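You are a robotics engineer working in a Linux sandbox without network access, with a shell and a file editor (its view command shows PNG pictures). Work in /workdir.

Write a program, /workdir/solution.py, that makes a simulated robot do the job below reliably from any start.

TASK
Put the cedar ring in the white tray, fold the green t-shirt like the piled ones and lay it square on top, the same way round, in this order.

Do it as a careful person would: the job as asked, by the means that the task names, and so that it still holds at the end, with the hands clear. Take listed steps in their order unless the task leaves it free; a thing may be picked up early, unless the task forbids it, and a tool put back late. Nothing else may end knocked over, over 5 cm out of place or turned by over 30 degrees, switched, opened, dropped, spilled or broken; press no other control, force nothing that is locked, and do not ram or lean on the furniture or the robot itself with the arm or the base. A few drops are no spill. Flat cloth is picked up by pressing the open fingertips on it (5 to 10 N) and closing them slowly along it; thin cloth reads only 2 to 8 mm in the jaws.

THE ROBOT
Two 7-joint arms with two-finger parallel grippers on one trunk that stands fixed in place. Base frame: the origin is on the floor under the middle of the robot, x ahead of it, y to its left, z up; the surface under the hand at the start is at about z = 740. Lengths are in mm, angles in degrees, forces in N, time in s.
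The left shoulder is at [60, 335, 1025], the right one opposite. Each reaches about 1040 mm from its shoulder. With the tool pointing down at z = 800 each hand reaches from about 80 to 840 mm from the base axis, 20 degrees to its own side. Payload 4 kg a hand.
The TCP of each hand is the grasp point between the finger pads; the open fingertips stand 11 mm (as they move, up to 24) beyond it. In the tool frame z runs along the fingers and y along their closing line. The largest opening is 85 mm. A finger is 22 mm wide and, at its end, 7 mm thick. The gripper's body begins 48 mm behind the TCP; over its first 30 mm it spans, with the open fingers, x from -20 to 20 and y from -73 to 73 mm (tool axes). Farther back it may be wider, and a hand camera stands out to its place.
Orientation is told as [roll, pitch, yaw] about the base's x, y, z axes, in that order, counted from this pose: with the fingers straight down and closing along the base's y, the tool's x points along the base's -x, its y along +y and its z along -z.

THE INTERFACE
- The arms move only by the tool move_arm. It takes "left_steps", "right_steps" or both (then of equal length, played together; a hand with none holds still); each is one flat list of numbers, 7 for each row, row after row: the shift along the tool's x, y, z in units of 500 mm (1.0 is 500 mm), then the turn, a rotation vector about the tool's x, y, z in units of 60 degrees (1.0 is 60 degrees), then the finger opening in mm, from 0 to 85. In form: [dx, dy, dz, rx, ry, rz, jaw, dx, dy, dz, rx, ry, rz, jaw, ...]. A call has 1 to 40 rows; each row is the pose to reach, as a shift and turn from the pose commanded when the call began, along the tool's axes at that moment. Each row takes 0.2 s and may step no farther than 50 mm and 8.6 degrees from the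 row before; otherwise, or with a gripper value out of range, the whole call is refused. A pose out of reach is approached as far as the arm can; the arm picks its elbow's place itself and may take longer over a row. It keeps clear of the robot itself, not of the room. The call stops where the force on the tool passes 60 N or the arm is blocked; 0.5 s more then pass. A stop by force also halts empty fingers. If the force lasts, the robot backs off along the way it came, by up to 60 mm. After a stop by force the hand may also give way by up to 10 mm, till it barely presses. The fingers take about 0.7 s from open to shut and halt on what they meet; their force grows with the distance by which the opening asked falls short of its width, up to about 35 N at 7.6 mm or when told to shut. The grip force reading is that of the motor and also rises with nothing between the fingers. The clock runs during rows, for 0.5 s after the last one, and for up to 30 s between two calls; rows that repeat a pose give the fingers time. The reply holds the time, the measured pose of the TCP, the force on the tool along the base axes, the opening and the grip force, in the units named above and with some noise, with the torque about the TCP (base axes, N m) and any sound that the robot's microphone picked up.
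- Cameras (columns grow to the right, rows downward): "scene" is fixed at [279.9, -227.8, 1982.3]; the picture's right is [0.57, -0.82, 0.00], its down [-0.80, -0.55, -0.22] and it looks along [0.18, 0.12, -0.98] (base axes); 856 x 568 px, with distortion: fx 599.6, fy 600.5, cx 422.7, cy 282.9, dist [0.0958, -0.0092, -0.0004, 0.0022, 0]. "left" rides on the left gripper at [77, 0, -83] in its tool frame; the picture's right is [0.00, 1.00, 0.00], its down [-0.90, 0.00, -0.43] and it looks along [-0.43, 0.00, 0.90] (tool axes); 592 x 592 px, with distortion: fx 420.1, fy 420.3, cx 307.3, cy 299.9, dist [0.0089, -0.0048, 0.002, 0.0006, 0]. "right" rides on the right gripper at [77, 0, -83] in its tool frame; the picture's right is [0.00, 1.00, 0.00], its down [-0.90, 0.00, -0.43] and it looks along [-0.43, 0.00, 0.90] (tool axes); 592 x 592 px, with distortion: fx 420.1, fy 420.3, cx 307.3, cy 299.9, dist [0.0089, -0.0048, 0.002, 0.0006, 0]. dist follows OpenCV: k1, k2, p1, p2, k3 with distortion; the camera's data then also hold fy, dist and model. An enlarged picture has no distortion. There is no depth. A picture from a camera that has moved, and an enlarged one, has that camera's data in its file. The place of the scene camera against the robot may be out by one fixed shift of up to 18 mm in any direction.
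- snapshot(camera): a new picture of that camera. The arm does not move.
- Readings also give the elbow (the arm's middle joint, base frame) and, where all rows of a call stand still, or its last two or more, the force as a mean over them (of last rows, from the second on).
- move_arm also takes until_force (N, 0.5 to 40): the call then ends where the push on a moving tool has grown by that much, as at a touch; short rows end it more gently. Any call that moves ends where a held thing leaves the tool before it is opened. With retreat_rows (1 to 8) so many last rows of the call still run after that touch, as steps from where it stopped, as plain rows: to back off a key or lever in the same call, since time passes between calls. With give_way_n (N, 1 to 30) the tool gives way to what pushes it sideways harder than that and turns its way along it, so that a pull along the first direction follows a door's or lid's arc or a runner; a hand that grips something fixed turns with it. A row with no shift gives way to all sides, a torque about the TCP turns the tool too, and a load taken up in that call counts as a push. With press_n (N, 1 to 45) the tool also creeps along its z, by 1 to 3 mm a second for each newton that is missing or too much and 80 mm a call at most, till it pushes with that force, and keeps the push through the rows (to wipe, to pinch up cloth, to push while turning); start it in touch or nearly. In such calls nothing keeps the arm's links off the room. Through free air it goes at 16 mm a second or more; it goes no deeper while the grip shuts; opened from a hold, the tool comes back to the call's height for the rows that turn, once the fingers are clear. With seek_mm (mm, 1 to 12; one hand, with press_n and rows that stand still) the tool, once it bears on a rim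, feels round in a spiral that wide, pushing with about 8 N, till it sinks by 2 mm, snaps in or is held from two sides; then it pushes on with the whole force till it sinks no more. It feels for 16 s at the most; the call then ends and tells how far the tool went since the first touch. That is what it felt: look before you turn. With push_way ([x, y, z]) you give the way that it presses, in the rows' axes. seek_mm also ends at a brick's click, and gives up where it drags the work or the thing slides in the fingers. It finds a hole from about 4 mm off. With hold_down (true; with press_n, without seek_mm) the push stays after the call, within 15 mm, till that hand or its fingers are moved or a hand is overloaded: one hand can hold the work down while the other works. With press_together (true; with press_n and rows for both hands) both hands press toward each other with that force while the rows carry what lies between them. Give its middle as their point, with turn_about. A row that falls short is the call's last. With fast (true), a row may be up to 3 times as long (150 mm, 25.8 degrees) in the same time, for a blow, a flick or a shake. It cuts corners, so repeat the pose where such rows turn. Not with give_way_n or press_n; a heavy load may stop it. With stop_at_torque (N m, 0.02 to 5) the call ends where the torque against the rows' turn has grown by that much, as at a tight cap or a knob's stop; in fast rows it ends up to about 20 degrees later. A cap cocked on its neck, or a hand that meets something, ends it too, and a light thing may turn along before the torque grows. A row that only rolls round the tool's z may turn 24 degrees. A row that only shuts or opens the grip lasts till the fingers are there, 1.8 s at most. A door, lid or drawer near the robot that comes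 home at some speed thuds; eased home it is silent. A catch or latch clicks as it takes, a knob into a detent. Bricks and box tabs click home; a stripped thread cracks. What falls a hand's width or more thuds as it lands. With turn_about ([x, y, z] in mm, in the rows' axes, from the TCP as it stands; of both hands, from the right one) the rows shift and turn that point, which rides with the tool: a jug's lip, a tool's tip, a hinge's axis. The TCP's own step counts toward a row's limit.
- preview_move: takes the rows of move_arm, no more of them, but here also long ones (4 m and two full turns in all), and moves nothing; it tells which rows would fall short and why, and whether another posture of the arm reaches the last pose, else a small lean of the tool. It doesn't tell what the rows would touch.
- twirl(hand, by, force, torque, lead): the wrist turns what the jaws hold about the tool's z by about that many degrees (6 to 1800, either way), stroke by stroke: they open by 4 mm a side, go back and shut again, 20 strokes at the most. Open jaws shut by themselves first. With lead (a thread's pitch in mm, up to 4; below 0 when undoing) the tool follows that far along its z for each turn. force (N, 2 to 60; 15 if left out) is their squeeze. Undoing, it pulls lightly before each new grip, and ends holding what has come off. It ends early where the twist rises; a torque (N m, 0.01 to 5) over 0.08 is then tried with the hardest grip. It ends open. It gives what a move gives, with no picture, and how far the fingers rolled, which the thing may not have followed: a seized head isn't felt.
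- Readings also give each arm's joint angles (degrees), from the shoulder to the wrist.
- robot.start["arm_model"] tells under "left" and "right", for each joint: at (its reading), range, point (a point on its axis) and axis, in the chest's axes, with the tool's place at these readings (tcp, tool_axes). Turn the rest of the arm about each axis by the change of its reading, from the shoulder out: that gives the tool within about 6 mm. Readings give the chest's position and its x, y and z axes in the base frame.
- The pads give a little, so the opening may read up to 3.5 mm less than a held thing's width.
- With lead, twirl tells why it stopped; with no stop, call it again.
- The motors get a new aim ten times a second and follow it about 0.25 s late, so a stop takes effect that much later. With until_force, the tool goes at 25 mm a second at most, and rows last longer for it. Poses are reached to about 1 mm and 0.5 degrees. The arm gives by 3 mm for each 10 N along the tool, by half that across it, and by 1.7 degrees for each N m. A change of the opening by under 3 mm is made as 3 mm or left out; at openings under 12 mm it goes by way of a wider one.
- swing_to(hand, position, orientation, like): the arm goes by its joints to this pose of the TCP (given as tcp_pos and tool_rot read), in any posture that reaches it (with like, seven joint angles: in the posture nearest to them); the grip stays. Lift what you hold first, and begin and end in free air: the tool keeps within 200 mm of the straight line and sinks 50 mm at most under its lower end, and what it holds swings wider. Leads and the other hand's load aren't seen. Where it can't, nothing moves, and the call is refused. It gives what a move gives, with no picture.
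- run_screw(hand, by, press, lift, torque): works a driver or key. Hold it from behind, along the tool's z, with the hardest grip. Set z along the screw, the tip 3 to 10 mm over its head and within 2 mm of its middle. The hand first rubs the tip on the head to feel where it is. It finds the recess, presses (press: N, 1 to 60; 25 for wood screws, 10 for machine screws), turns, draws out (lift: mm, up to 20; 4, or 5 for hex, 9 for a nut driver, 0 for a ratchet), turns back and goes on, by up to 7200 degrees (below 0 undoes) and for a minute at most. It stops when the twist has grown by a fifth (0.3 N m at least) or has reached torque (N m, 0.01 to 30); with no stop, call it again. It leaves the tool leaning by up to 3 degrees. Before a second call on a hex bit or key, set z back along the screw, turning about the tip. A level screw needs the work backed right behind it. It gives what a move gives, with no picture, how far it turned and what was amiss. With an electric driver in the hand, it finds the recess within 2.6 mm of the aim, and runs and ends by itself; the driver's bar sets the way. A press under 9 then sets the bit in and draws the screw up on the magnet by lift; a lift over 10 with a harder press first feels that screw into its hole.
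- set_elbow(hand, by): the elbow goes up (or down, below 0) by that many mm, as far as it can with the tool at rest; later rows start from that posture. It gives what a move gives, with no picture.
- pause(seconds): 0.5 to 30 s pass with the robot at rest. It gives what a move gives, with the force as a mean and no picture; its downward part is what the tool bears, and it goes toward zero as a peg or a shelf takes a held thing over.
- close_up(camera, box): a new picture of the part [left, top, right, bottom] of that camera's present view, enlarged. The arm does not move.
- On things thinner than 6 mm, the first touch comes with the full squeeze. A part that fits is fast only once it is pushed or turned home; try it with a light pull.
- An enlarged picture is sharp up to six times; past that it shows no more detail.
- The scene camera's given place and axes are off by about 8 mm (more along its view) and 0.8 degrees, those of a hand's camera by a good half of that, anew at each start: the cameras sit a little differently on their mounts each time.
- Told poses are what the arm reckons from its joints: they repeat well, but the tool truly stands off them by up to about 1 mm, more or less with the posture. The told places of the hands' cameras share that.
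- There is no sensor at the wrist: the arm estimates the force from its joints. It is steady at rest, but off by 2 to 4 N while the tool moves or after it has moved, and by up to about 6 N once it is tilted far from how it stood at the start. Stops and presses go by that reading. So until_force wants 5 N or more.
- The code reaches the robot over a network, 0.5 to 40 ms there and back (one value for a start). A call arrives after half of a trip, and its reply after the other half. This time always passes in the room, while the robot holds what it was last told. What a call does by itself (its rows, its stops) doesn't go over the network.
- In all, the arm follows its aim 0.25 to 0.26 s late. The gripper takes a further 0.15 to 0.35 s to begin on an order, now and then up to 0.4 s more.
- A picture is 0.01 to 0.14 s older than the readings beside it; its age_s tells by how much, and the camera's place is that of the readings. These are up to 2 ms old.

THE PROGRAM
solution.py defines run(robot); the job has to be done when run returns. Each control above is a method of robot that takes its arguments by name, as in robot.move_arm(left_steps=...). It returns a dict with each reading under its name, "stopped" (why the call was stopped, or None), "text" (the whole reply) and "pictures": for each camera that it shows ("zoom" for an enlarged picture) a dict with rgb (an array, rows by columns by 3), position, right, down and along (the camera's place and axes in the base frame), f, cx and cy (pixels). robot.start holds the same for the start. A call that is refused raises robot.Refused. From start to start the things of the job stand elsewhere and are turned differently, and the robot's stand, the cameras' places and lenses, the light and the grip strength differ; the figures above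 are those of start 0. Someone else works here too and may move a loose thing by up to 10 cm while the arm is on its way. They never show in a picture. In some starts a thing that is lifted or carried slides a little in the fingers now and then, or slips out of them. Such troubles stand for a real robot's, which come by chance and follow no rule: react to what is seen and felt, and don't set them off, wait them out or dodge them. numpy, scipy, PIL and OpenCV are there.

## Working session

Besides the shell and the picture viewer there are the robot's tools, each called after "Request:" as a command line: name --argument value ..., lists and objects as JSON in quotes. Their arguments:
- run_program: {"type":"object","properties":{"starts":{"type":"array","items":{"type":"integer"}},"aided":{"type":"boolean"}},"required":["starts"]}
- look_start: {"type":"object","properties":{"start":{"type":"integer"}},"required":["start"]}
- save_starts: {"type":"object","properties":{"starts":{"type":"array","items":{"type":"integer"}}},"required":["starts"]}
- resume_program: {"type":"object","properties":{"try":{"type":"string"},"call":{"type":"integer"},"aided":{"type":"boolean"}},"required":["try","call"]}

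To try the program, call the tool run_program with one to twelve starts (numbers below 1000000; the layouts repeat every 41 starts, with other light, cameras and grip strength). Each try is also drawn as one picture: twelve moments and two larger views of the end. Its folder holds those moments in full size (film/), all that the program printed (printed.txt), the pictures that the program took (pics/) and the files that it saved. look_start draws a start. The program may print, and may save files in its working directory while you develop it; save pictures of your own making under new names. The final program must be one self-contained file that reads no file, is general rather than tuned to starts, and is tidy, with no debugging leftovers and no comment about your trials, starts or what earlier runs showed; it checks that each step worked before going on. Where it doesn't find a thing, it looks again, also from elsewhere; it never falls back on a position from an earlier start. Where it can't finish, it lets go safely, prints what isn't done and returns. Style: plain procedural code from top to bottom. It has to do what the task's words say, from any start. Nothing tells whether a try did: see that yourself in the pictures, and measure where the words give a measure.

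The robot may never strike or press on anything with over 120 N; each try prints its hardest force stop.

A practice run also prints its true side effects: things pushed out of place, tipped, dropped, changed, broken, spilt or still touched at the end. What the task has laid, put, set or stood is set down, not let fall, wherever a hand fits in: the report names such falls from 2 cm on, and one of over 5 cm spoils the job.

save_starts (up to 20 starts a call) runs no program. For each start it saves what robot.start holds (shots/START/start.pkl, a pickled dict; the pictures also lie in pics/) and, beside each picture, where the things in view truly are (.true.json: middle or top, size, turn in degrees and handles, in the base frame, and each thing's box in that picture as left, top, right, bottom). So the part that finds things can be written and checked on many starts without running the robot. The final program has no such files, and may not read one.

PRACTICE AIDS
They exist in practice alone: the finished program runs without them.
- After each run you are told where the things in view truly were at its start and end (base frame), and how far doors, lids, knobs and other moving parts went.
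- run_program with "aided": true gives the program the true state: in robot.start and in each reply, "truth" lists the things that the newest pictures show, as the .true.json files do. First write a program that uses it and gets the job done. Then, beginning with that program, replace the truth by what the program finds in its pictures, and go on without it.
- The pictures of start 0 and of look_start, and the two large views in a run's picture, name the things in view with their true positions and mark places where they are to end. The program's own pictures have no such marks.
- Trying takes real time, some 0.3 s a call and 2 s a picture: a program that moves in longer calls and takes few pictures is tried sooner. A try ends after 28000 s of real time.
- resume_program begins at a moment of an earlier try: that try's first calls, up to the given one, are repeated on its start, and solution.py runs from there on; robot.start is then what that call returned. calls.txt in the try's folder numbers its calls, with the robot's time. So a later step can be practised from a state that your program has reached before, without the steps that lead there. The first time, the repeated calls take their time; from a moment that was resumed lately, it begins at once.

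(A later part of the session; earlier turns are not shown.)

View /workdir/dev/m0.png

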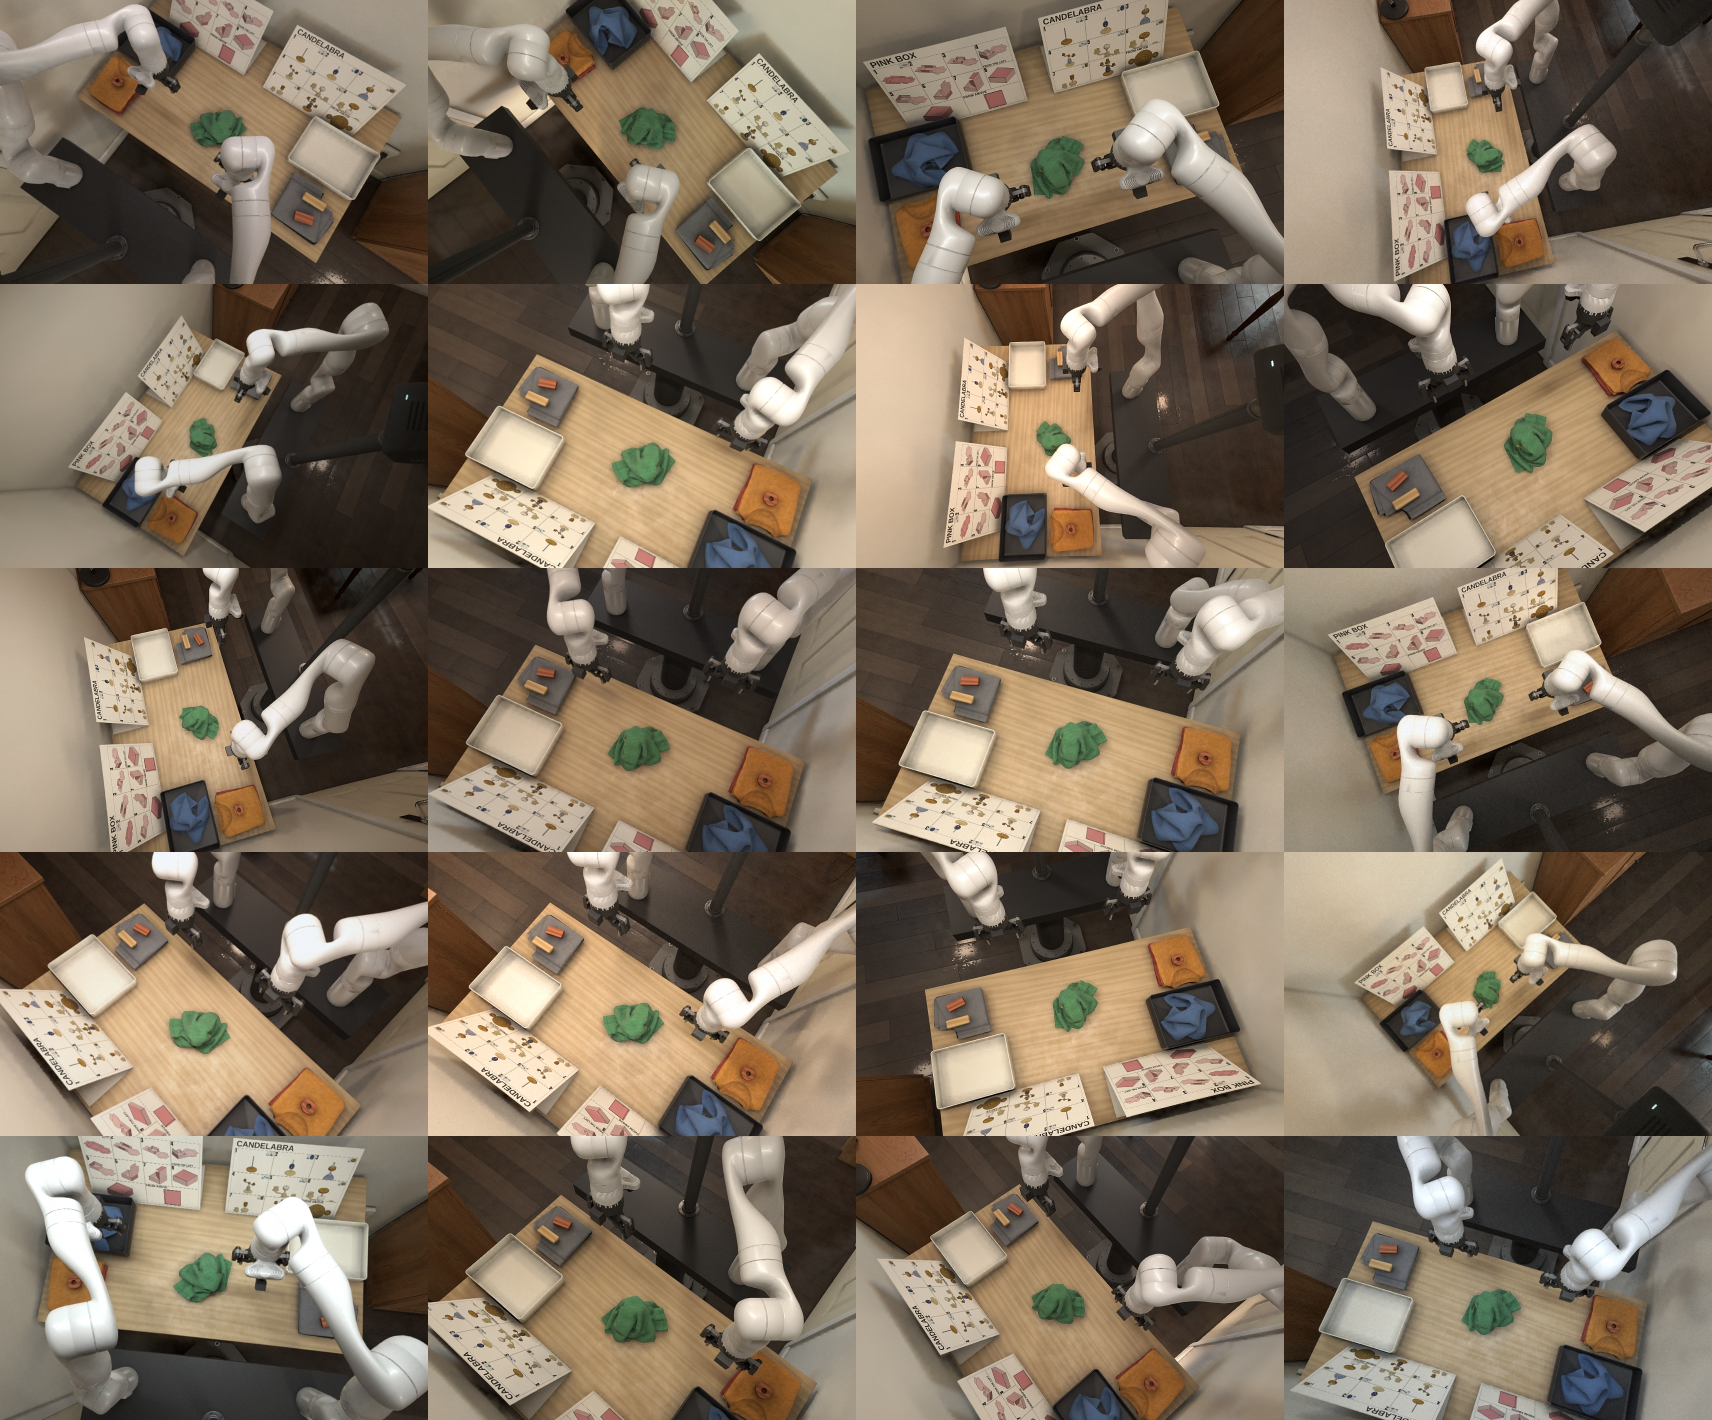

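```bash
cd /workdir; cat > dev/ov2.py <<'E'
import json,glob,cv2,numpy as np,pickle
for s in range(40):
    t={}
    for c in ['scene','left','right']:
        for x in json.load(open(f'shots/{s}/pics/000_{c}.true.json'))['things']: t[x['name']]=x
    g=t['green t-shirt']; tr=np.array(t['tee tray']['top'])[:2]-[717,-460]
    st=pickle.load(open(f'shots/{s}/start.pkl','rb'))
    p=st['pictures']['scene']
    print(s,tr,(np.array(g['own_corners'])[:,:2]-tr).astype(int).tolist(),np.array(g['neck'][:2])-tr,g['top_z'],g['lies_open'],'cam',p['position'].astype(int),round(p['f']),p['rgb'].shape[:2],round(st['pictures']['left']['f']),st['pictures']['left']['rgb'].shape[:2],st['left_tcp_pos'],st['chest position'])
E
python3 dev/ov2.py; python3 -c "import sys; print(sys.version)"; python3 -c "
import pkgutil
print([m.name for m in pkgutil.iter_modules() if 'site-packages' in str(m.module_finder) or 'dist-packages' in str(m.module_finder)])"
```

```text
0 [  0. -50.] [[641, -10], [569, -19], [513, 84], [617, -91]] [478.   8.] 851.0 0.2 cam [ 279 -227 1982] 600 (568, 856) 420 (592, 592) [523.0, 147.5, 1031.4] [0.1, -0.1, 1024.8]
1 [0. 0.] [[489, -1], [561, 8], [617, -94], [513, 81]] [652. -18.] 851.0 0.2 cam [ 447 -115 2007] 611 (568, 856) 420 (592, 592) [413.0, 202.7, 1109.1] [-0.0, -0.0, 1024.9]
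2 [-50.   0.] [[489, -1], [561, 8], [617, -94], [513, 81]] [652. -18.] 851.0 0.2 cam [ 356   12 2009] 709 (568, 856) 420 (592, 592) [430.9, 159.6, 1081.8] [-0.0, -0.0, 1025.1]
3 [-100.  100.] [[489, 0], [561, 9], [617, -94], [513, 81]] [652. -18.] 851.0 0.2 cam [ 426  381 1961] 444 (568, 856) 420 (592, 592) [490.8, 390.4, 1058.2] [-0.1, 0.0, 1024.8]
4 [-100.  150.] [[489, 0], [561, 9], [617, -94], [513, 81]] [652. -18.] 851.0 0.2 cam [ 308  343 1978] 421 (568, 856) 420 (592, 592) [465.8, 420.5, 1077.2] [0.1, 0.1, 1024.8]
5 [  0. 100.] [[489, -1], [561, 8], [617, -94], [513, 81]] [652. -18.] 851.0 0.2 cam [ 787  178 1977] 650 (568, 856) 420 (592, 592) [435.1, 325.6, 1047.3] [0.1, -0.1, 1024.8]
6 [-50. -50.] [[489, -1], [561, 8], [617, -94], [513, 81]] [652. -18.] 851.0 0.2 cam [ 425  175 1978] 434 (568, 856) 420 (592, 592) [444.0, 121.7, 1059.9] [-0.0, 0.0, 1024.7]
7 [-50. 150.] [[641, -10], [569, -19], [513, 84], [617, -91]] [478.   8.] 851.0 0.2 cam [ 817 -182 1925] 665 (568, 856) 420 (592, 592) [427.3, 336.2, 1131.4] [0.1, -0.0, 1024.7]
8 [ 50. 150.] [[641, -10], [569, -19], [513, 84], [617, -91]] [478.   8.] 851.0 0.2 cam [ 602  416 1966] 449 (568, 856) 420 (592, 592) [493.5, 360.1, 1052.9] [0.0, -0.2, 1024.8]
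9 [50. 50.] [[641, -10], [569, -19], [513, 84], [617, -91]] [478.   8.] 851.0 0.2 cam [ 847  138 1973] 635 (568, 856) 420 (592, 592) [404.5, 218.8, 1129.8] [0.1, -0.1, 1024.9]
10 [ 50. 100.] [[641, -10], [569, -19], [513, 84], [617, -91]] [478.   8.] 851.0 0.2 cam [ 849  129 1979] 645 (568, 856) 420 (592, 592) [440.9, 317.9, 1116.0] [-0.0, -0.1, 1024.9]
11 [-50.  50.] [[489, -1], [561, 8], [617, -94], [513, 81]] [652. -18.] 851.0 0.2 cam [ 368   50 2010] 533 (568, 856) 420 (592, 592) [416.7, 194.4, 1125.0] [-0.1, -0.0, 1024.6]
12 [ 0. 50.] [[489, -1], [561, 8], [617, -94], [513, 81]] [652. -18.] 851.0 0.2 cam [ 762  319 1939] 636 (568, 856) 420 (592, 592) [407.4, 212.8, 1093.4] [-0.0, -0.0, 1024.8]
13 [0. 0.] [[489, 0], [561, 9], [617, -94], [513, 81]] [652. -18.] 851.0 0.2 cam [ 732  145 1979] 623 (568, 856) 420 (592, 592) [501.5, 209.1, 1033.4] [-0.2, -0.1, 1024.8]
14 [50.  0.] [[641, -10], [569, -19], [513, 84], [617, -91]] [478.   8.] 851.0 0.2 cam [ 849 -104 1983] 589 (568, 856) 420 (592, 592) [414.2, 198.7, 1085.1] [-0.1, -0.1, 1024.9]
15 [-50.   0.] [[489, -1], [561, 8], [617, -94], [513, 81]] [652. -18.] 851.0 0.2 cam [ 369   48 2007] 418 (568, 856) 420 (592, 592) [437.5, 141.4, 1117.4] [0.1, 0.1, 1024.7]
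16 [-100.  100.] [[641, -10], [569, -19], [513, 84], [617, -91]] [478.   8.] 851.0 0.2 cam [ 230   37 1998] 662 (568, 856) 420 (592, 592) [516.0, 383.2, 1057.4] [0.0, 0.1, 1024.7]
17 [-100.  150.] [[641, -10], [569, -19], [513, 84], [617, -91]] [478.   8.] 851.0 0.2 cam [ 715  376 1938] 668 (568, 856) 420 (592, 592) [449.9, 429.0, 1068.5] [-0.1, -0.1, 1024.9]
18 [  0. 100.] [[641, -10], [569, -19], [513, 84], [617, -91]] [478.   8.] 851.0 0.2 cam [ 690  335 1964] 570 (568, 856) 420 (592, 592) [446.6, 309.5, 1087.2] [-0.1, -0.1, 1024.8]
19 [-50. -50.] [[641, -10], [569, -19], [513, 84], [617, -91]] [478.   8.] 851.0 0.2 cam [ 704   -5 1989] 616 (568, 856) 420 (592, 592) [438.4, 137.2, 1099.5] [0.0, 0.1, 1024.8]
20 [-50. 150.] [[641, -10], [569, -19], [513, 84], [617, -91]] [478.   8.] 851.0 0.2 cam [ 353  208 2002] 428 (568, 856) 420 (592, 592) [499.7, 406.1, 1095.3] [0.0, 0.0, 1024.9]
21 [ 50. 150.] [[641, -10], [569, -19], [513, 84], [617, -91]] [478.   8.] 851.0 0.2 cam [ 384  355 1965] 416 (568, 856) 420 (592, 592) [429.8, 332.1, 1121.0] [-0.2, -0.1, 1025.0]
22 [50. 50.] [[641, -10], [569, -19], [513, 84], [617, -91]] [478.   8.] 851.0 0.2 cam [ 340   23 1991] 678 (568, 856) 420 (592, 592) [426.1, 173.2, 1086.5] [0.0, -0.0, 1024.6]
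23 [ 50. 100.] [[489, -1], [561, 8], [617, -94], [513, 81]] [652. -18.] 851.0 0.2 cam [ 815  252 1970] 649 (568, 856) 420 (592, 592) [458.8, 291.6, 1040.3] [0.0, -0.1, 1024.9]
24 [-50.  50.] [[489, 0], [561, 9], [617, -94], [513, 81]] [652. -18.] 851.0 0.2 cam [ 837   13 1956] 662 (568, 856) 420 (592, 592) [486.4, 242.0, 1073.0] [-0.1, -0.0, 1024.7]
25 [ 0. 50.] [[641, -10], [569, -19], [513, 84], [617, -91]] [478.   8.] 851.0 0.2 cam [ 808   19 1981] 661 (568, 856) 420 (592, 592) [480.8, 253.0, 1038.3] [0.1, -0.0, 1024.8]
26 [0. 0.] [[641, -10], [569, -19], [513, 84], [617, -91]] [478.   8.] 851.0 0.2 cam [ 138 -249 1926] 616 (568, 856) 420 (592, 592) [491.5, 231.7, 1068.5] [-0.0, 0.1, 1024.8]
27 [50.  0.] [[641, -10], [569, -19], [513, 84], [617, -91]] [478.   8.] 851.0 0.2 cam [ 460   55 2005] 422 (568, 856) 420 (592, 592) [428.0, 167.7, 1138.4] [-0.1, -0.0, 1024.7]
28 [50. 50.] [[489, -1], [561, 8], [617, -94], [513, 81]] [652. -18.] 851.0 0.2 cam [ 404   48 2002] 657 (568, 856) 420 (592, 592) [411.2, 206.1, 1089.2] [-0.0, 0.0, 1024.9]
29 [ 50. 100.] [[641, -10], [569, -19], [513, 84], [617, -91]] [478.   8.] 851.0 0.2 cam [ 771 -325 1935] 416 (568, 856) 420 (592, 592) [407.5, 212.4, 1097.5] [-0.1, 0.0, 1024.6]
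30 [-50.  50.] [[641, -10], [569, -19], [513, 84], [617, -91]] [478.   8.] 851.0 0.2 cam [ 763  -33 1979] 654 (568, 856) 420 (592, 592) [420.7, 185.1, 1123.4] [-0.1, 0.1, 1024.6]
31 [ 0. 50.] [[641, -10], [569, -19], [513, 84], [617, -91]] [478.   8.] 851.0 0.2 cam [ 824  -88 1974] 697 (568, 856) 420 (592, 592) [424.4, 177.2, 1074.9] [-0.0, -0.2, 1024.8]
32 [0. 0.] [[489, -1], [561, 8], [617, -94], [513, 81]] [652. -18.] 851.0 0.2 cam [ 496  297 1956] 452 (568, 856) 420 (592, 592) [507.9, 192.4, 1032.7] [-0.0, 0.0, 1024.9]
33 [50.  0.] [[489, -1], [561, 8], [617, -94], [513, 81]] [652. -18.] 851.0 0.2 cam [ 478   34 2009] 427 (568, 856) 420 (592, 592) [409.3, 209.4, 1131.2] [0.1, -0.2, 1024.9]
34 [ 50. 100.] [[489, -1], [561, 8], [617, -94], [513, 81]] [652. -18.] 851.0 0.2 cam [ 746  394 1944] 550 (568, 856) 420 (592, 592) [499.1, 379.2, 1049.6] [0.0, -0.0, 1024.9]
35 [-50.  50.] [[489, 0], [561, 9], [617, -94], [513, 81]] [652. -18.] 851.0 0.2 cam [ 686  318 1945] 613 (568, 856) 420 (592, 592) [401.8, 223.3, 1111.5] [0.1, 0.2, 1024.8]
36 [ 0. 50.] [[489, -1], [561, 8], [617, -94], [513, 81]] [652. -18.] 851.0 0.2 cam [ 419  128 2003] 398 (568, 856) 420 (592, 592) [530.0, 323.9, 1032.5] [0.2, 0.0, 1024.7]
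37 [0. 0.] [[489, -1], [561, 8], [617, -94], [513, 81]] [652. -18.] 851.0 0.2 cam [ 553  211 1983] 501 (568, 856) 420 (592, 592) [415.3, 196.9, 1108.8] [0.1, -0.1, 1024.9]
38 [50.  0.] [[489, -1], [561, 8], [617, -94], [513, 81]] [652. -18.] 851.0 0.2 cam [ 381   41 1995] 544 (568, 856) 420 (592, 592) [417.3, 193.0, 1089.9] [0.0, 0.1, 1024.7]
39 [0. 0.] [[641, -10], [569, -19], [513, 84], [617, -91]] [478.   8.] 851.0 0.2 cam [ 729  156 1977] 623 (568, 856) 420 (592, 592) [423.6, 180.8, 1101.1] [0.1, -0.1, 1024.7]
3.13.15 (main, Aug  5 2026, 12:25:43) [GCC 15.3.0]
['OpenGL', 'PIL', 'absl', 'etils', 'fsspec', 'glfw', 'importlib_resources', 'mujoco', 'numpy', 'scipy', 'typing_extensions', 'zipp']
```

```bash
cd /workdir; cat > dev/lib.py <<'E'
import time
import numpy as np
import cv2
from scipy.spatial.transform import Rotation as Rot

HANDS = ("left", "right")
DOWN = np.diag([-1.0, 1.0, -1.0])
S = {}


def rot(roll=0.0, pitch=0.0, yaw=0.0):
    return Rot.from_euler("xyz", [roll, pitch, yaw], degrees=True).as_matrix() @ DOWN


def note(reply):
    S["last"] = reply
    for h in HANDS:
        if h + "_tcp_pos" in reply:
            S[h] = (np.array(reply[h + "_tcp_pos"], float), rot(*reply[h + "_tool_rot"]))
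    return reply


def begin(robot):
    S["robot"] = robot
    note(robot.start)
    S["jaw"] = {h: (85.0 if robot.start[h + "_opening"] > 20 else 0.0) for h in HANDS}


def row(h, p, R, jaw):
    p0, R0 = S[h]
    return list(R0.T @ (p - p0) / 500.0) + list(Rot.from_matrix(R0.T @ R).as_rotvec(degrees=True) / 60.0) + [float(jaw)]


def play(paths, **options):
    n = len(next(iter(paths.values())))
    for i in range(0, n, 40):
        steps = {h + "_steps": [float(v) for q in path[i:i + 40] for v in row(h, *q)] for h, path in paths.items()}
        reply = note(S["robot"].move_arm(**steps, **options))
        for h, path in paths.items():
            S["jaw"][h] = path[min(i + 39, n - 1)][2]
        if reply["stopped"]:
            print("stopped:", reply["stopped"])
            break
    return reply


def route(legs, step=45.0, turn=8.0):
    """legs: list of {hand: (p, R, jaw)}; None keeps the value. optional 'step', 'hold'."""
    hands = [h for h in HANDS if any(h in leg for leg in legs)]
    now = {h: (S[h][0], S[h][1], S["jaw"][h]) for h in hands}
    paths = {h: [] for h in hands}
    for leg in legs:
        aim = {}
        n = leg.get("rows", 1)
        for h in hands:
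            q = tuple(leg.get(h, ())) + (None,) * 3
            aim[h] = tuple(now[h][k] if q[k] is None else (np.array(q[k], float) if k < 2 else q[k]) for k in range(3))
            ang = np.degrees(Rot.from_matrix(now[h][1].T @ aim[h][1]).magnitude())
            n = max(n, int(np.ceil(np.linalg.norm(aim[h][0] - now[h][0]) / leg.get("step", step))), int(np.ceil(ang / leg.get("turn", turn))))
        for h in hands:
            (p0, R0, j0), (p1, R1, j1) = now[h], aim[h]
            rv = Rot.from_matrix(R0.T @ R1).as_rotvec()
            for k in range(1, n + 1):
                f = k / n
                paths[h].append((p0 + f * (p1 - p0), R0 @ Rot.from_rotvec(f * rv).as_matrix(), j0 + f * (j1 - j0) if leg.get("slow_jaw") else j1))
        now = aim
    return paths


def go(*legs, step=45.0, turn=8.0, **options):
    return play(route(legs, step, turn), **options)


def snap(cam):
    return S["robot"].snapshot(camera=cam)["pictures"][cam]


def brief(tag, r=None):
    r = r or S["last"]
    print(tag, "t", r.get("t"), "wall %.0f" % (time.time() - T0), *[(h[0], r[h + "_tcp_pos"], r[h + "_tool_rot"], "F", r[h + "_force"], "jaw", r[h + "_opening"], r[h + "_grasp_force"]) for h in HANDS if h + "_tcp_pos" in r])


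def truth(r, name):
    for x in r.get("truth", []):
        if x["name"] == name:
            return x

T0 = time.time()
E
cat > dev/e1.py <<'E'

def run(robot):
    begin(robot)
    print(robot.start.keys())
    print(robot.start["truth"])
    r = go({"left": ([470, 460, 1000], rot(0, 25, 0)), "right": ([560, 0, 1050], rot(0, 25, 0))})
    print(r["text"]); print(r.keys(), r["pictures"].keys())
    brief("over")
    snap("left"); snap("right")
    brief("snapped")
    r = go({"right": ([568, 4, 880], rot(0, 0, 0))})
    r = go({"right": ([568, 4, 790], rot(0, 0, 0))}, until_force=8)
    brief("down")
    r = go({"right": (None, None, 0), "rows": 6})
    brief("shut")
    r = go({"right": ([520, -20, 1250],)}, {"left": ([500, 400, 1100], rot(90, 0, 0) )})
    brief("up")
    r = robot.snapshot(camera="scene"); print(r.keys()); print(truth(r, "green t-shirt"))
    snap("left"); snap("right")
    brief("end")
E
cat dev/lib.py dev/e1.py > solution.py
```

```text
(no output)
```

Request:
run_program --starts '[13]' --aided true

```text
start 13: the program ran to its end; ended at 15 s after 10 calls; force stops 0; side effects: kid tee is still touched; picture: runs/004_start13/film.png
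truly, at the start (base frame, mm): cedar ring middle [485.0, 455.0, 790.0], turned -81.0 degrees; tee tray top [717.0, -460.0, 744.0], turned -90.0 degrees; green t-shirt middle [568.0, 4.0, 772.0], its own corners (two of the hem, then the upper outer ends) [[489.0, 0.0, 741.0], [561.0, 9.0, 741.0], [617.0, -94.0, 741.0], [513.0, 81.0, 741.0]], the middle of its top edge [652.0, -18.0, 745.0], 20% lying open; folded orange t-shirt middle [486.0, 460.0, 771.0], turned -89.0 degrees; folded red t-shirt middle [485.0, 452.0, 750.0], turned -91.0 degrees; blue shorts middle [721.0, 430.0, 775.0], its own corners (two of the hem, then the upper outer ends) [[672.0, 446.0, 745.0], [714.0, 330.0, 745.0], [755.0, 379.0, 745.0], [752.0, 423.0, 745.0]], the middle of its top edge [815.0, 459.0, 749.0], 26% lying open; tub middle [717.0, 430.0, 777.0], turned -90.0 degrees
truly, at the end (base frame, mm): cedar ring middle [485.0, 455.0, 790.0], turned -81.0 degrees; tee tray top [717.0, -460.0, 744.0], turned -90.0 degrees; green t-shirt middle [522.0, -18.0, 1119.0], its own corners (two of the hem, then the upper outer ends) [[451.0, -71.0, 1059.0], [503.0, -26.0, 1108.0], [596.0, -60.0, 1053.0], [465.0, 3.0, 957.0]], the middle of its top edge [618.0, -15.0, 1094.0], 13% lying open; folded orange t-shirt middle [486.0, 460.0, 771.0], turned -89.0 degrees; folded red t-shirt middle [485.0, 452.0, 750.0], turned -91.0 degrees; blue shorts middle [721.0, 430.0, 775.0], its own corners (two of the hem, then the upper outer ends) [[672.0, 446.0, 745.0], [714.0, 330.0, 745.0], [755.0, 379.0, 745.0], [752.0, 423.0, 745.0]], the middle of its top edge [815.0, 459.0, 749.0], 26% lying open; tub middle [717.0, 430.0, 777.0], turned -90.0 degrees
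as far as the arm can: row 5 (row 5: joint 6 at its end (1 is at the shoulder); short by 28.0 mm and 3.0 degrees)
left joints allow a turn about the tool's z of: [30.0, -360.0]
right joints allow a turn about the tool's z of: [330.0, -30.0]
chest position: [-0.2, -0.1, 1024.8]
chest axes: [[1.0, 0.0, 0.0], [0.0, 1.0, 0.0], [0.0, 0.0, 1.0]]
dict_keys(['stopped', 'text', 't', 'left_tcp_pos', 'left_tool_rot', 'left_force', 'left_wrist_torque', 'left_opening', 'left_grasp_force', 'left_joint angles', 'left_elbow', 'right_tcp_pos', 'right_tool_rot', 'right_force', 'right_wrist_torque', 'right_opening', 'right_grasp_force', 'right_joint angles', 'right_elbow', 'right hand out of reach, approached as far as the arm can', "left joints allow a turn about the tool's z of", "right joints allow a turn about the tool's z of", 'chest position', 'chest axes', 'truth', 'pictures']) dict_keys([])
over t 2.2 wall 2 ('l', [474.9, 418.5, 1005.9], [-0.3, 20.7, -0.2], 'F', [-0.6, -0.3, -0.1], 'jaw', 85.3, 0.0) ('r', [520.0, -52.2, 1075.1], [0.2, 17.9, 0.1], 'F', [1.0, 1.8, -1.5], 'jaw', 85.3, 0.1)
snapped t 2.2 wall 4 ('l', [474.9, 418.5, 1005.9], [-0.3, 20.7, -0.2], 'F', [-0.6, -0.3, -0.1], 'jaw', 85.3, 0.0) ('r', [520.0, -52.2, 1075.1], [0.2, 17.9, 0.1], 'F', [1.0, 1.8, -1.5], 'jaw', 85.3, 0.1)
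down t 8.1 wall 16 ('l', [475.1, 418.1, 1005.7], [-0.3, 20.6, -0.2], 'F', [-0.6, -0.7, -0.2], 'jaw', 85.3, 0.0) ('r', [568.8, 4.5, 790.2], [-0.1, 0.0, -0.2], 'F', [1.9, 2.0, 0.6], 'jaw', 85.3, 0.0)
shut t 11.8 wall 39 ('l', [475.1, 418.1, 1005.7], [-0.3, 20.6, -0.2], 'F', [-0.7, -0.5, -0.2], 'jaw', 85.3, 0.0) ('r', [568.9, 5.2, 790.8], [0.3, -0.1, 0.1], 'F', [2.3, 1.5, 1.4], 'jaw', 13.3, 31.5)
up t 15.4 wall 63 ('l', [475.2, 418.1, 1005.7], [-0.3, 20.6, -0.2], 'F', [-0.4, -0.2, -0.6], 'jaw', 85.3, 0.1) ('r', [526.8, -15.9, 1175.1], [0.2, -0.1, 0.1], 'F', [3.0, 1.4, -2.3], 'jaw', 12.9, 31.9)
dict_keys(['stopped', 'text', 'taken', 'truth', 'pictures'])
{'name': 'green t-shirt', 'centre': [522.0, -18.0, 1119.0], 'corners': [[618.0, -58.0, 1111.0], [618.0, 3.0, 1093.0], [406.0, 4.0, 1031.0], [460.0, -91.0, 1089.0]], 'top_z': 1211.0, 'own_corners': [[451.0, -71.0, 1059.0], [503.0, -26.0, 1108.0], [596.0, -60.0, 1054.0], [465.0, 3.0, 957.0]], 'lies_open': 0.13, 'neck': [618.0, -15.0, 1094.0]}
end t 15.4 wall 67 ('l', [475.2, 418.1, 1005.7], [-0.3, 20.6, -0.2], 'F', [-0.4, -0.2, -0.6], 'jaw', 85.3, 0.1) ('r', [526.8, -15.9, 1175.1], [0.2, -0.1, 0.1], 'F', [3.0, 1.4, -2.3], 'jaw', 12.9, 31.9)
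```

```bash
cd /workdir; ls -R runs/004_start13 | head -40; cat runs/004_start13/calls.txt | cut -c1-200; cat runs/004_start13/printed.txt | sed -n 3,30p | cut -c1-200
```

```text
runs/004_start13:
calls.txt
film
film.png
pics
printed.txt
solution.py

runs/004_start13/film:
00_0s.png
01_0s.png
02_8s.png
03_8s.png
04_8s.png
05_15s.png
06_15s.png
07_15s.png
08_15s.png
09_15s.png
10_15s.png
11_15s.png

runs/004_start13/pics:
000_left.json
000_left.png
000_right.json
000_right.png
000_scene.json
000_scene.png
002_left.json
002_left.png
003_right.json
003_right.png
010_scene.json
010_scene.png
011_left.json
011_left.png
012_right.json
012_right.png
1 2.2 s move_arm
2 2.2 s snapshot
3 2.2 s snapshot
4 4.0 s move_arm
5 8.1 s move_arm
6 11.8 s move_arm
7 15.4 s move_arm
8 15.4 s snapshot
9 15.4 s snapshot
10 15.4 s snapshot
t: 2.2
left_tcp_pos: [474.9, 418.5, 1005.9]
left_tool_rot: [-0.3, 20.7, -0.2]
left_force: [-0.6, -0.3, -0.1]
left_wrist_torque: [0.1, -0.11, 0.04]
left_opening: 85.3
left_grasp_force: 0.0
left_joint angles: [-27.3, 36.8, -32.7, 71.5, 17.6, 97.6, 175.7]
left_elbow: [279.2, 450.0, 1363.9]
right_tcp_pos: [520.0, -52.2, 1075.1]
right_tool_rot: [0.2, 17.9, 0.1]
right_force: [1.0, 1.8, -1.5]
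right_wrist_torque: [-0.38, 0.09, -0.01]
right_opening: 85.3
right_grasp_force: 0.1
right_joint angles: [19.6, 50.0, -28.5, 29.8, 10.8, 117.3, 142.5]
right_elbow: [363.9, -228.0, 1296.9]
right hand out of reach, approached as far as the arm can: row 5 (row 5: joint 6 at its end (1 is at the shoulder); short by 28.0 mm and 3.0 degrees)
left joints allow a turn about the tool's z of: [30.0, -360.0]
right joints allow a turn about the tool's z of: [330.0, -30.0]
chest position: [-0.2, -0.1, 1024.8]
chest axes: [[1.0, 0.0, 0.0], [0.0, 1.0, 0.0], [0.0, 0.0, 1.0]]
dict_keys(['stopped', 'text', 't', 'left_tcp_pos', 'left_tool_rot', 'left_force', 'left_wrist_torque', 'left_opening', 'left_grasp_force', 'left_joint angles', 'left_elbow', 'right_tcp_pos', 'right_to
over t 2.2 wall 2 ('l', [474.9, 418.5, 1005.9], [-0.3, 20.7, -0.2], 'F', [-0.6, -0.3, -0.1], 'jaw', 85.3, 0.0) ('r', [520.0, -52.2, 1075.1], [0.2, 17.9, 0.1], 'F', [1.0, 1.8, -1.5], 'jaw', 85.3, 0.1)
snapped t 2.2 wall 4 ('l', [474.9, 418.5, 1005.9], [-0.3, 20.7, -0.2], 'F', [-0.6, -0.3, -0.1], 'jaw', 85.3, 0.0) ('r', [520.0, -52.2, 1075.1], [0.2, 17.9, 0.1], 'F', [1.0, 1.8, -1.5], 'jaw', 85.3, 0.
down t 8.1 wall 16 ('l', [475.1, 418.1, 1005.7], [-0.3, 20.6, -0.2], 'F', [-0.6, -0.7, -0.2], 'jaw', 85.3, 0.0) ('r', [568.8, 4.5, 790.2], [-0.1, 0.0, -0.2], 'F', [1.9, 2.0, 0.6], 'jaw', 85.3, 0.0)
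shut t 11.8 wall 39 ('l', [475.1, 418.1, 1005.7], [-0.3, 20.6, -0.2], 'F', [-0.7, -0.5, -0.2], 'jaw', 85.3, 0.0) ('r', [568.9, 5.2, 790.8], [0.3, -0.1, 0.1], 'F', [2.3, 1.5, 1.4], 'jaw', 13.3, 31.5)
up t 15.4 wall 63 ('l', [475.2, 418.1, 1005.7], [-0.3, 20.6, -0.2], 'F', [-0.4, -0.2, -0.6], 'jaw', 85.3, 0.1) ('r', [526.8, -15.9, 1175.1], [0.2, -0.1, 0.1], 'F', [3.0, 1.4, -2.3], 'jaw', 12.9, 31.9)
```

View /workdir/runs/004_start13/film.png

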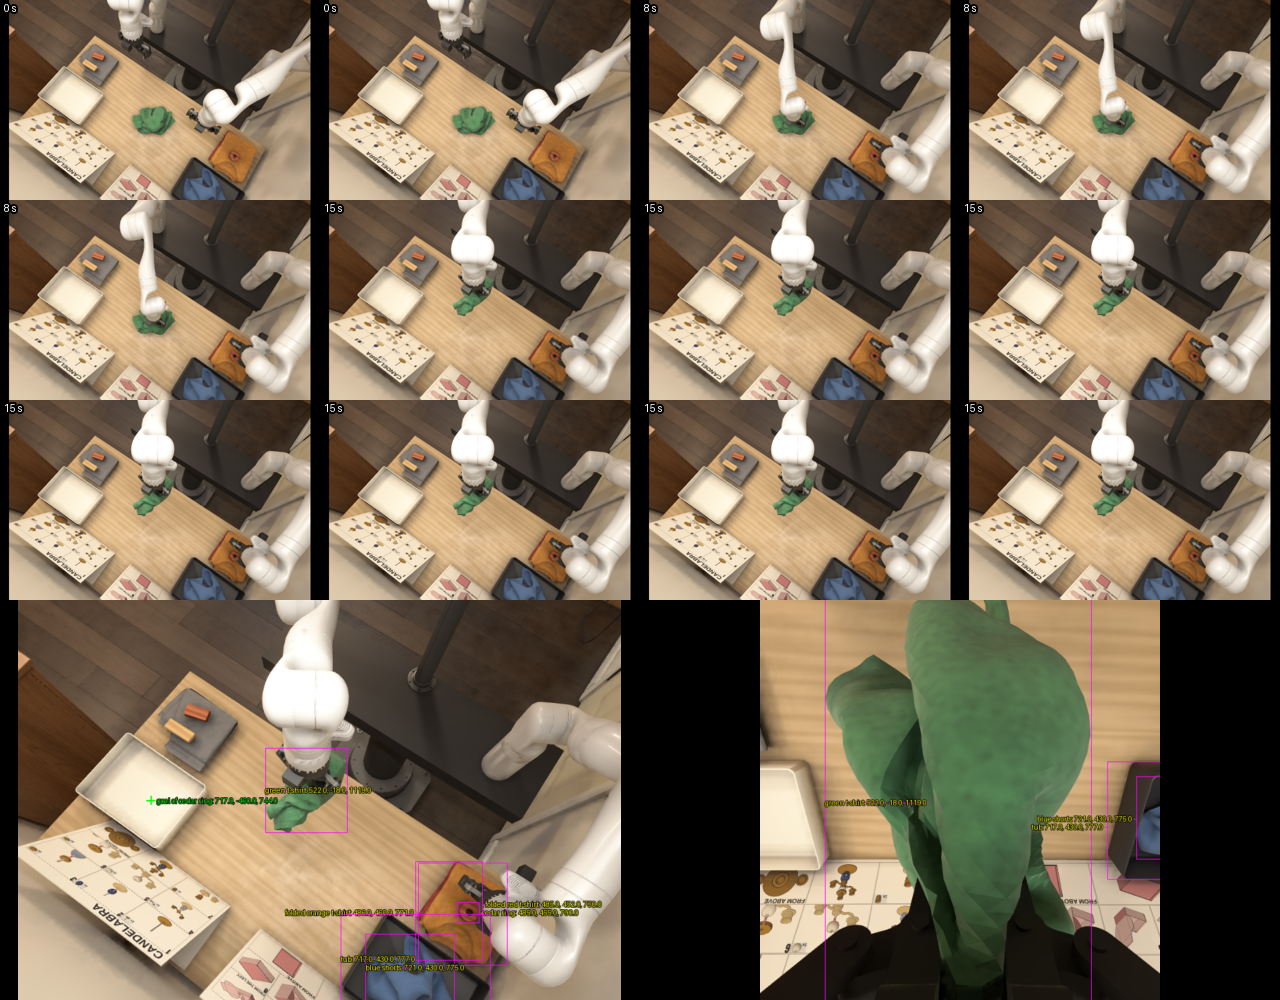

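View /workdir/runs/004_start13/pics/002_left.png

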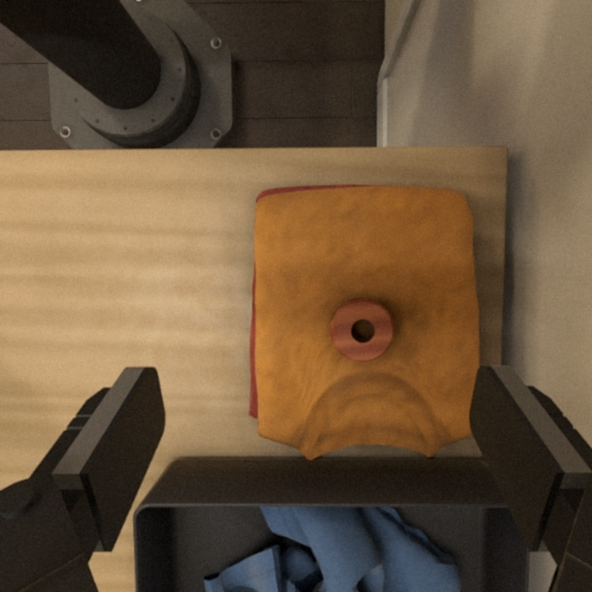

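View /workdir/runs/004_start13/pics/003_right.png

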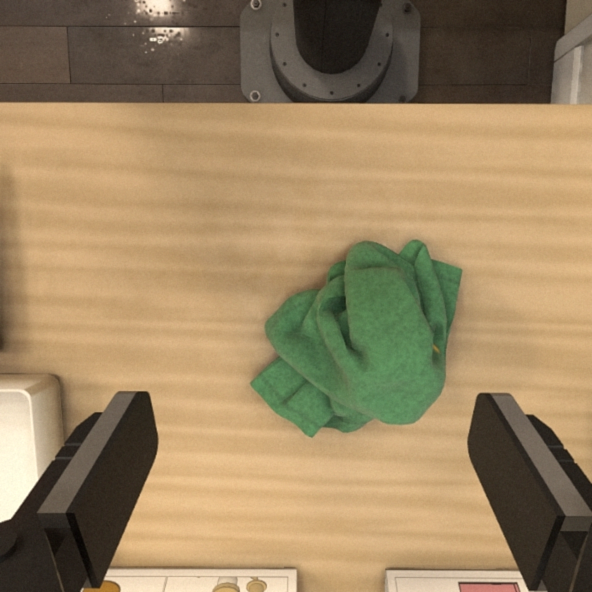

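```bash
cd /workdir; cat > dev/kin.py <<'E'
import numpy as np, pickle
from scipy.spatial.transform import Rotation as Rot
from scipy.optimize import least_squares
DOWN=np.diag([-1.,1,-1])
def rot(r=0,p=0,y=0): return Rot.from_euler('xyz',[r,p,y],degrees=True).as_matrix()@DOWN
st=pickle.load(open('/workdir/shots/0/start.pkl','rb'))
CH=np.array([0,0,1024.8])
def fk(h,q,allp=False):
    m=st['arm_model'][h]; R=np.eye(3); t=np.zeros(3); pts=[]
    for a,p,q0,qi in zip(m['axis'],m['point'],m['at'],q):
        a=np.array(a)/np.linalg.norm(a); p=np.array(p)
        pts.append(R@p+t+CH)
        Ri=Rot.from_rotvec(a*np.radians(qi-q0)).as_matrix()
        t=R@(p-Ri@p)+t; R=R@Ri
    P=R@np.array(m['tcp'])+t+CH; RR=R@np.array(m['tool_axes']).T
    return (P,RR,pts) if allp else (P,RR)
def ik(h,p,R,q0=None):
    m=st['arm_model'][h]; rg=np.array(m['range'])
    q0=np.array(m['at'] if q0 is None else q0,float)
    def f(q):
        P,RR=fk(h,q)
        return np.r_[P-p,Rot.from_matrix(RR@R.T).as_rotvec()*300,(q-q0)*0.01]
    r=least_squares(f,np.clip(q0,rg[:,0]+1e-3,rg[:,1]-1e-3),bounds=(rg[:,0],rg[:,1]))
    return r.x,np.linalg.norm(r.fun[:6])
if __name__=='__main__':
    for h in ['left','right']:
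        P,R,pts=fk(h,st['arm_model'][h]['at'],True)
        print(h,P,[np.round(np.linalg.norm(pts[i+1]-pts[i]),1) for i in range(6)],np.linalg.norm(pts[5]-P),np.linalg.norm(pts[3]-pts[1]),np.linalg.norm(pts[5]-pts[3]))
        print(np.round(fk(h,[0,0,0,0,0,0,0],True)[2]),np.round(fk(h,[0,0,0,0,0,0,0],True)[1],2))
E
python3 dev/kin.py
cat > dev/topview.py <<'E'
import numpy as np, cv2, json, sys
def load(path):
    d=json.load(open(path.replace('.png','.json')))
    d={k:(np.array(v,float) if isinstance(v,list) else v) for k,v in d.items()}
    d['rgb']=cv2.imread(path)[:,:,::-1].copy()
    return d
def project(pic,P):
    d=P-pic['position']; z=d@pic['along']; x=d@pic['right']/z; y=d@pic['down']/z
    k1,k2,p1,p2,k3=pic.get('dist',np.zeros(5)) if pic.get('dist') is not None else np.zeros(5)
    r2=x*x+y*y; g=1+k1*r2+k2*r2*r2+k3*r2**3
    return np.stack([pic['cx']+pic['f']*(x*g+2*p1*x*y+p2*(r2+2*x*x)),pic['cy']+pic.get('fy',pic['f'])*(y*g+p1*(r2+2*y*y)+2*p2*x*y)],-1)
def top(pic,x0,x1,y0,y1,z=740,res=1.0):
    X,Y=np.meshgrid(np.arange(x1,x0,-res),np.arange(y1,y0,-res),indexing='ij')
    uv=project(pic,np.stack([X,Y,np.full_like(X,z)],-1).astype(float)).astype(np.float32)
    return cv2.remap(pic['rgb'],uv[...,0],uv[...,1],cv2.INTER_CUBIC)
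def grid(im,x1,y1,res,stepmm=100):
    im=im.copy()
    for r in range(im.shape[0]):
        x=x1-r*res
        if abs(x/stepmm-round(x/stepmm))*stepmm<res/2+1e-6: im[r,::4]=(255,0,0); cv2.putText(im,str(int(round(x))),(0,r),0,0.4,(255,255,0),1)
    for c in range(im.shape[1]):
        y=y1-c*res
        if abs(y/stepmm-round(y/stepmm))*stepmm<res/2+1e-6: im[::4,c]=(255,0,0); cv2.putText(im,str(int(round(y))),(c,10),0,0.4,(255,255,0),1)
    return im
if __name__=='__main__':
    p=load('shots/37/pics/000_scene.png')
    im=grid(top(p,200.,1150.,-750.,750.,740,1.25),1150,750,1.25)
    cv2.imwrite('dev/t.png',im[:,:,::-1])
E
python3 dev/topview.py
```

```text
left [ 523.   147.6 1031.4] [np.float64(128.5), np.float64(210.5), np.float64(210.4), np.float64(208.5), np.float64(106.0), np.float64(167.4)] 309.5001615508466 420.7210120733216 314.4614761779255
[[  60.  330.  896.]
 [  60.  335. 1025.]
 [  60.  342. 1235.]
 [  60.  335. 1446.]
 [  60.  329. 1654.]
 [  60.  329. 1760.]
 [  60.  329. 1927.]] [[-1.  0.  0.]
 [-0. -1.  0.]
 [ 0.  0.  1.]]
right [ 397.1 -231.6 1097.7] [np.float64(128.5), np.float64(210.5), np.float64(210.5), np.float64(208.5), np.float64(105.9), np.float64(167.4)] 309.50079159834127 420.9004989305666 314.4055502054631
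[[  60. -330.  896.]
 [  60. -335. 1025.]
 [  60. -342. 1235.]
 [  60. -335. 1446.]
 [  60. -329. 1654.]
 [  60. -329. 1760.]
 [  60. -329. 1927.]] [[-1. -0. -0.]
 [ 0. -1. -0.]
 [-0. -0.  1.]]
```

View /workdir/dev/t.png

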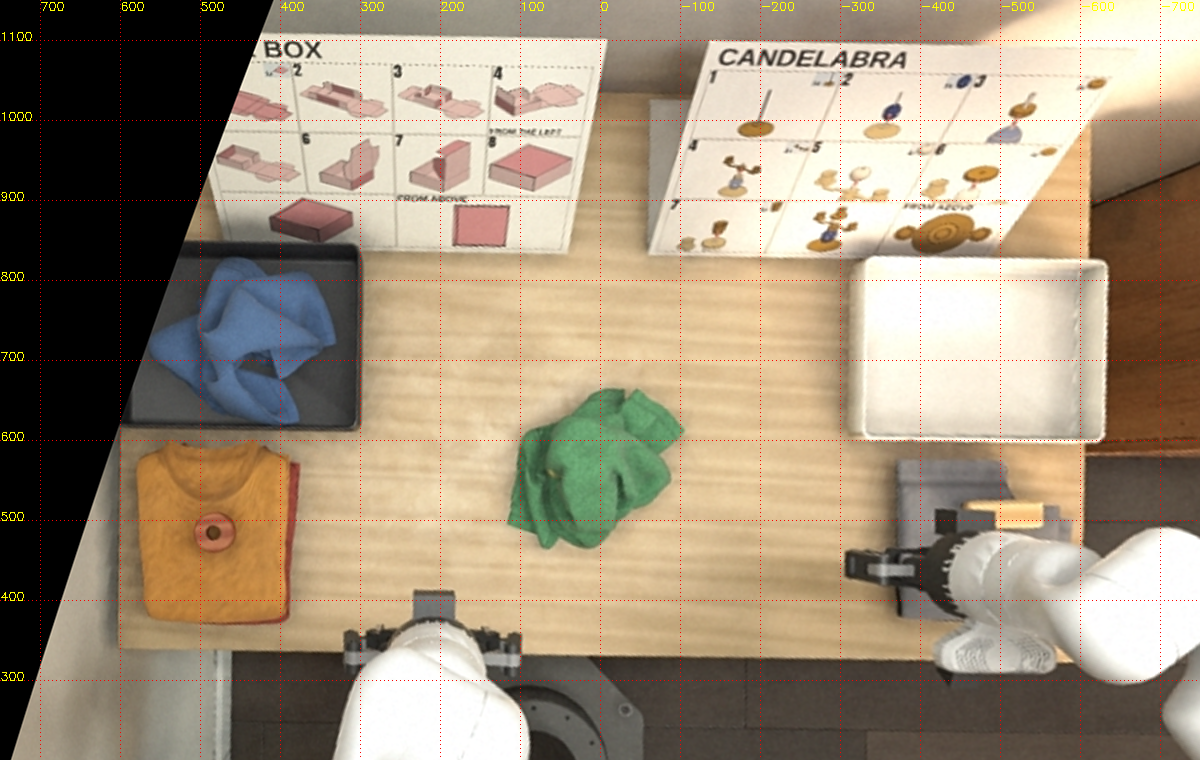

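```bash
cd /workdir; cat >> dev/lib.py <<'E'


def tip_len(jaw):
    return 24.0 - 13.0 * (jaw / 85.0) ** 2


def pinch(targets, jaw=45.0, z=740.0, press=7.0, rows=8):
    """targets: {hand: (xy, R)}"""
    go({h: ([*xy, z + 110], R, jaw) for h, (xy, R) in targets.items()}, {h: ([*xy, z + tip_len(jaw) + 8], R, jaw) for h, (xy, R) in targets.items()})
    for h in targets:
        brief("above")
        go({h: (S[h][0] - [0, 0, 20], None, jaw), "step": 4}, until_force=5)
        brief("touch")
        go({h: (None, None, jaw), "rows": 2}, {h: (None, None, 0.0), "rows": rows, "slow_jaw": True}, {h: (None, None, 0.0), "rows": 3}, press_n=press)
        brief("shut")


def tee(r):
    g = truth(r, "green t-shirt")
    if g:
        print("  tee", g["own_corners"], "neck", g["neck"], "open", g["lies_open"], "top", g["top_z"])
    return g


def look(cam):
    r = S["robot"].snapshot(camera=cam)
    return r["pictures"][cam], tee(r)


def green(rgb):
    f = cv2.GaussianBlur(rgb, (0, 0), 1.0).astype(np.float32)
    return (f[..., 1] > 1.12 * f[..., 0] + 2) & (f[..., 1] > 1.08 * f[..., 2] + 2)


def project(pic, P):
    d = P - pic["position"]
    z = d @ pic["along"]
    x, y = d @ pic["right"] / z, d @ pic["down"] / z
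    k1, k2, p1, p2, k3 = pic["dist"] if pic.get("dist") is not None else np.zeros(5)
    r2 = x * x + y * y
    g = 1 + k1 * r2 + k2 * r2 * r2 + k3 * r2 ** 3
    return np.stack([pic["cx"] + pic["f"] * (x * g + 2 * p1 * x * y + p2 * (r2 + 2 * x * x)), pic["cy"] + pic.get("fy", pic["f"]) * (y * g + p1 * (r2 + 2 * y * y) + 2 * p2 * x * y)], -1)


def green_points(pic, z=743.0):
    X, Y = np.meshgrid(np.arange(150, 950, 2.0), np.arange(-500, 600, 2.0), indexing="ij")
    uv = project(pic, np.stack([X, Y, np.full_like(X, z)], -1)).astype(np.float32)
    m = cv2.remap(green(pic["rgb"]).astype(np.uint8), uv[..., 0], uv[..., 1], cv2.INTER_NEAREST)
    m = cv2.morphologyEx(m, cv2.MORPH_OPEN, np.ones((3, 3))) > 0
    return np.stack([X[m], Y[m]], -1)
E
cat > dev/e2.py <<'E'

def run(robot):
    begin(robot)
    g = tee(robot.start)
    o = np.array(truth(robot.start, "tee tray")["top"]) - [717, -460, 744]
    c = np.array(g["centre"][:2]); oc = np.array(g["own_corners"])[:, :2]
    k = 2 if oc[2][1] < oc[3][1] else 3
    tip = oc[k]
    d = (tip - c) / np.linalg.norm(tip - c)
    yaw = np.degrees(np.arctan2(d[1], d[0])) - 90
    yaw = (yaw + 225) % 180 - 225
    print("yaw", yaw)
    go({"right": ([450, -200, 1000], rot(0, 0, -100)), "left": ([350, 350, 1100], rot(0, 0, 90))})
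    pinch({"right": (tip - 15 * d, rot(0, 0, yaw))})
    go({"right": (S["right"][0] + [0, 0, 200],)}, {"right": (o + [550, -100, 1400], rot(0, -70, 0) @ DOWN.T @ rot(0, 0, 180)), "left": ([330, 250, 1080], Rot.from_euler("z", -50, degrees=True).as_matrix() @ rot(0, -105, 0) @ DOWN.T @ rot(0, 0, 180))})
    brief("up")
    print(S["last"]["text"])
    look("left")
    p = S["right"][0]
    go(*[{"right": (p + [0, 0, dz],)} for dz in (-100, 0, -100, 0, -100, 0)], {"right": (p,), "rows": 3}, step=140, fast=True)
    brief("shaken")
    look("left")
    go({"left": ([350, 350, 1100], rot(0, 0, 90))})
    go({"right": (o + [520, 200, 1350],)}, {"right": (o + [520, 100, 1100], rot(0, -30, 0) @ DOWN.T @ rot(0, 0, 180))}, {"right": (o + [520, -280, 790], rot(0, 0, 180))})
    brief("laid")
    go({"right": (None, None, 50), "rows": 4}, {"right": (o + [400, -400, 1100],), "left": (o + [560, 0, 1200], rot(0, -25.4, 0) @ DOWN.T @ rot(0, 0, 180), 85)})
    brief("view")
    look("left")
    look("scene")
E
cat dev/lib.py dev/e2.py > solution.py
```

```text
(no output)
```

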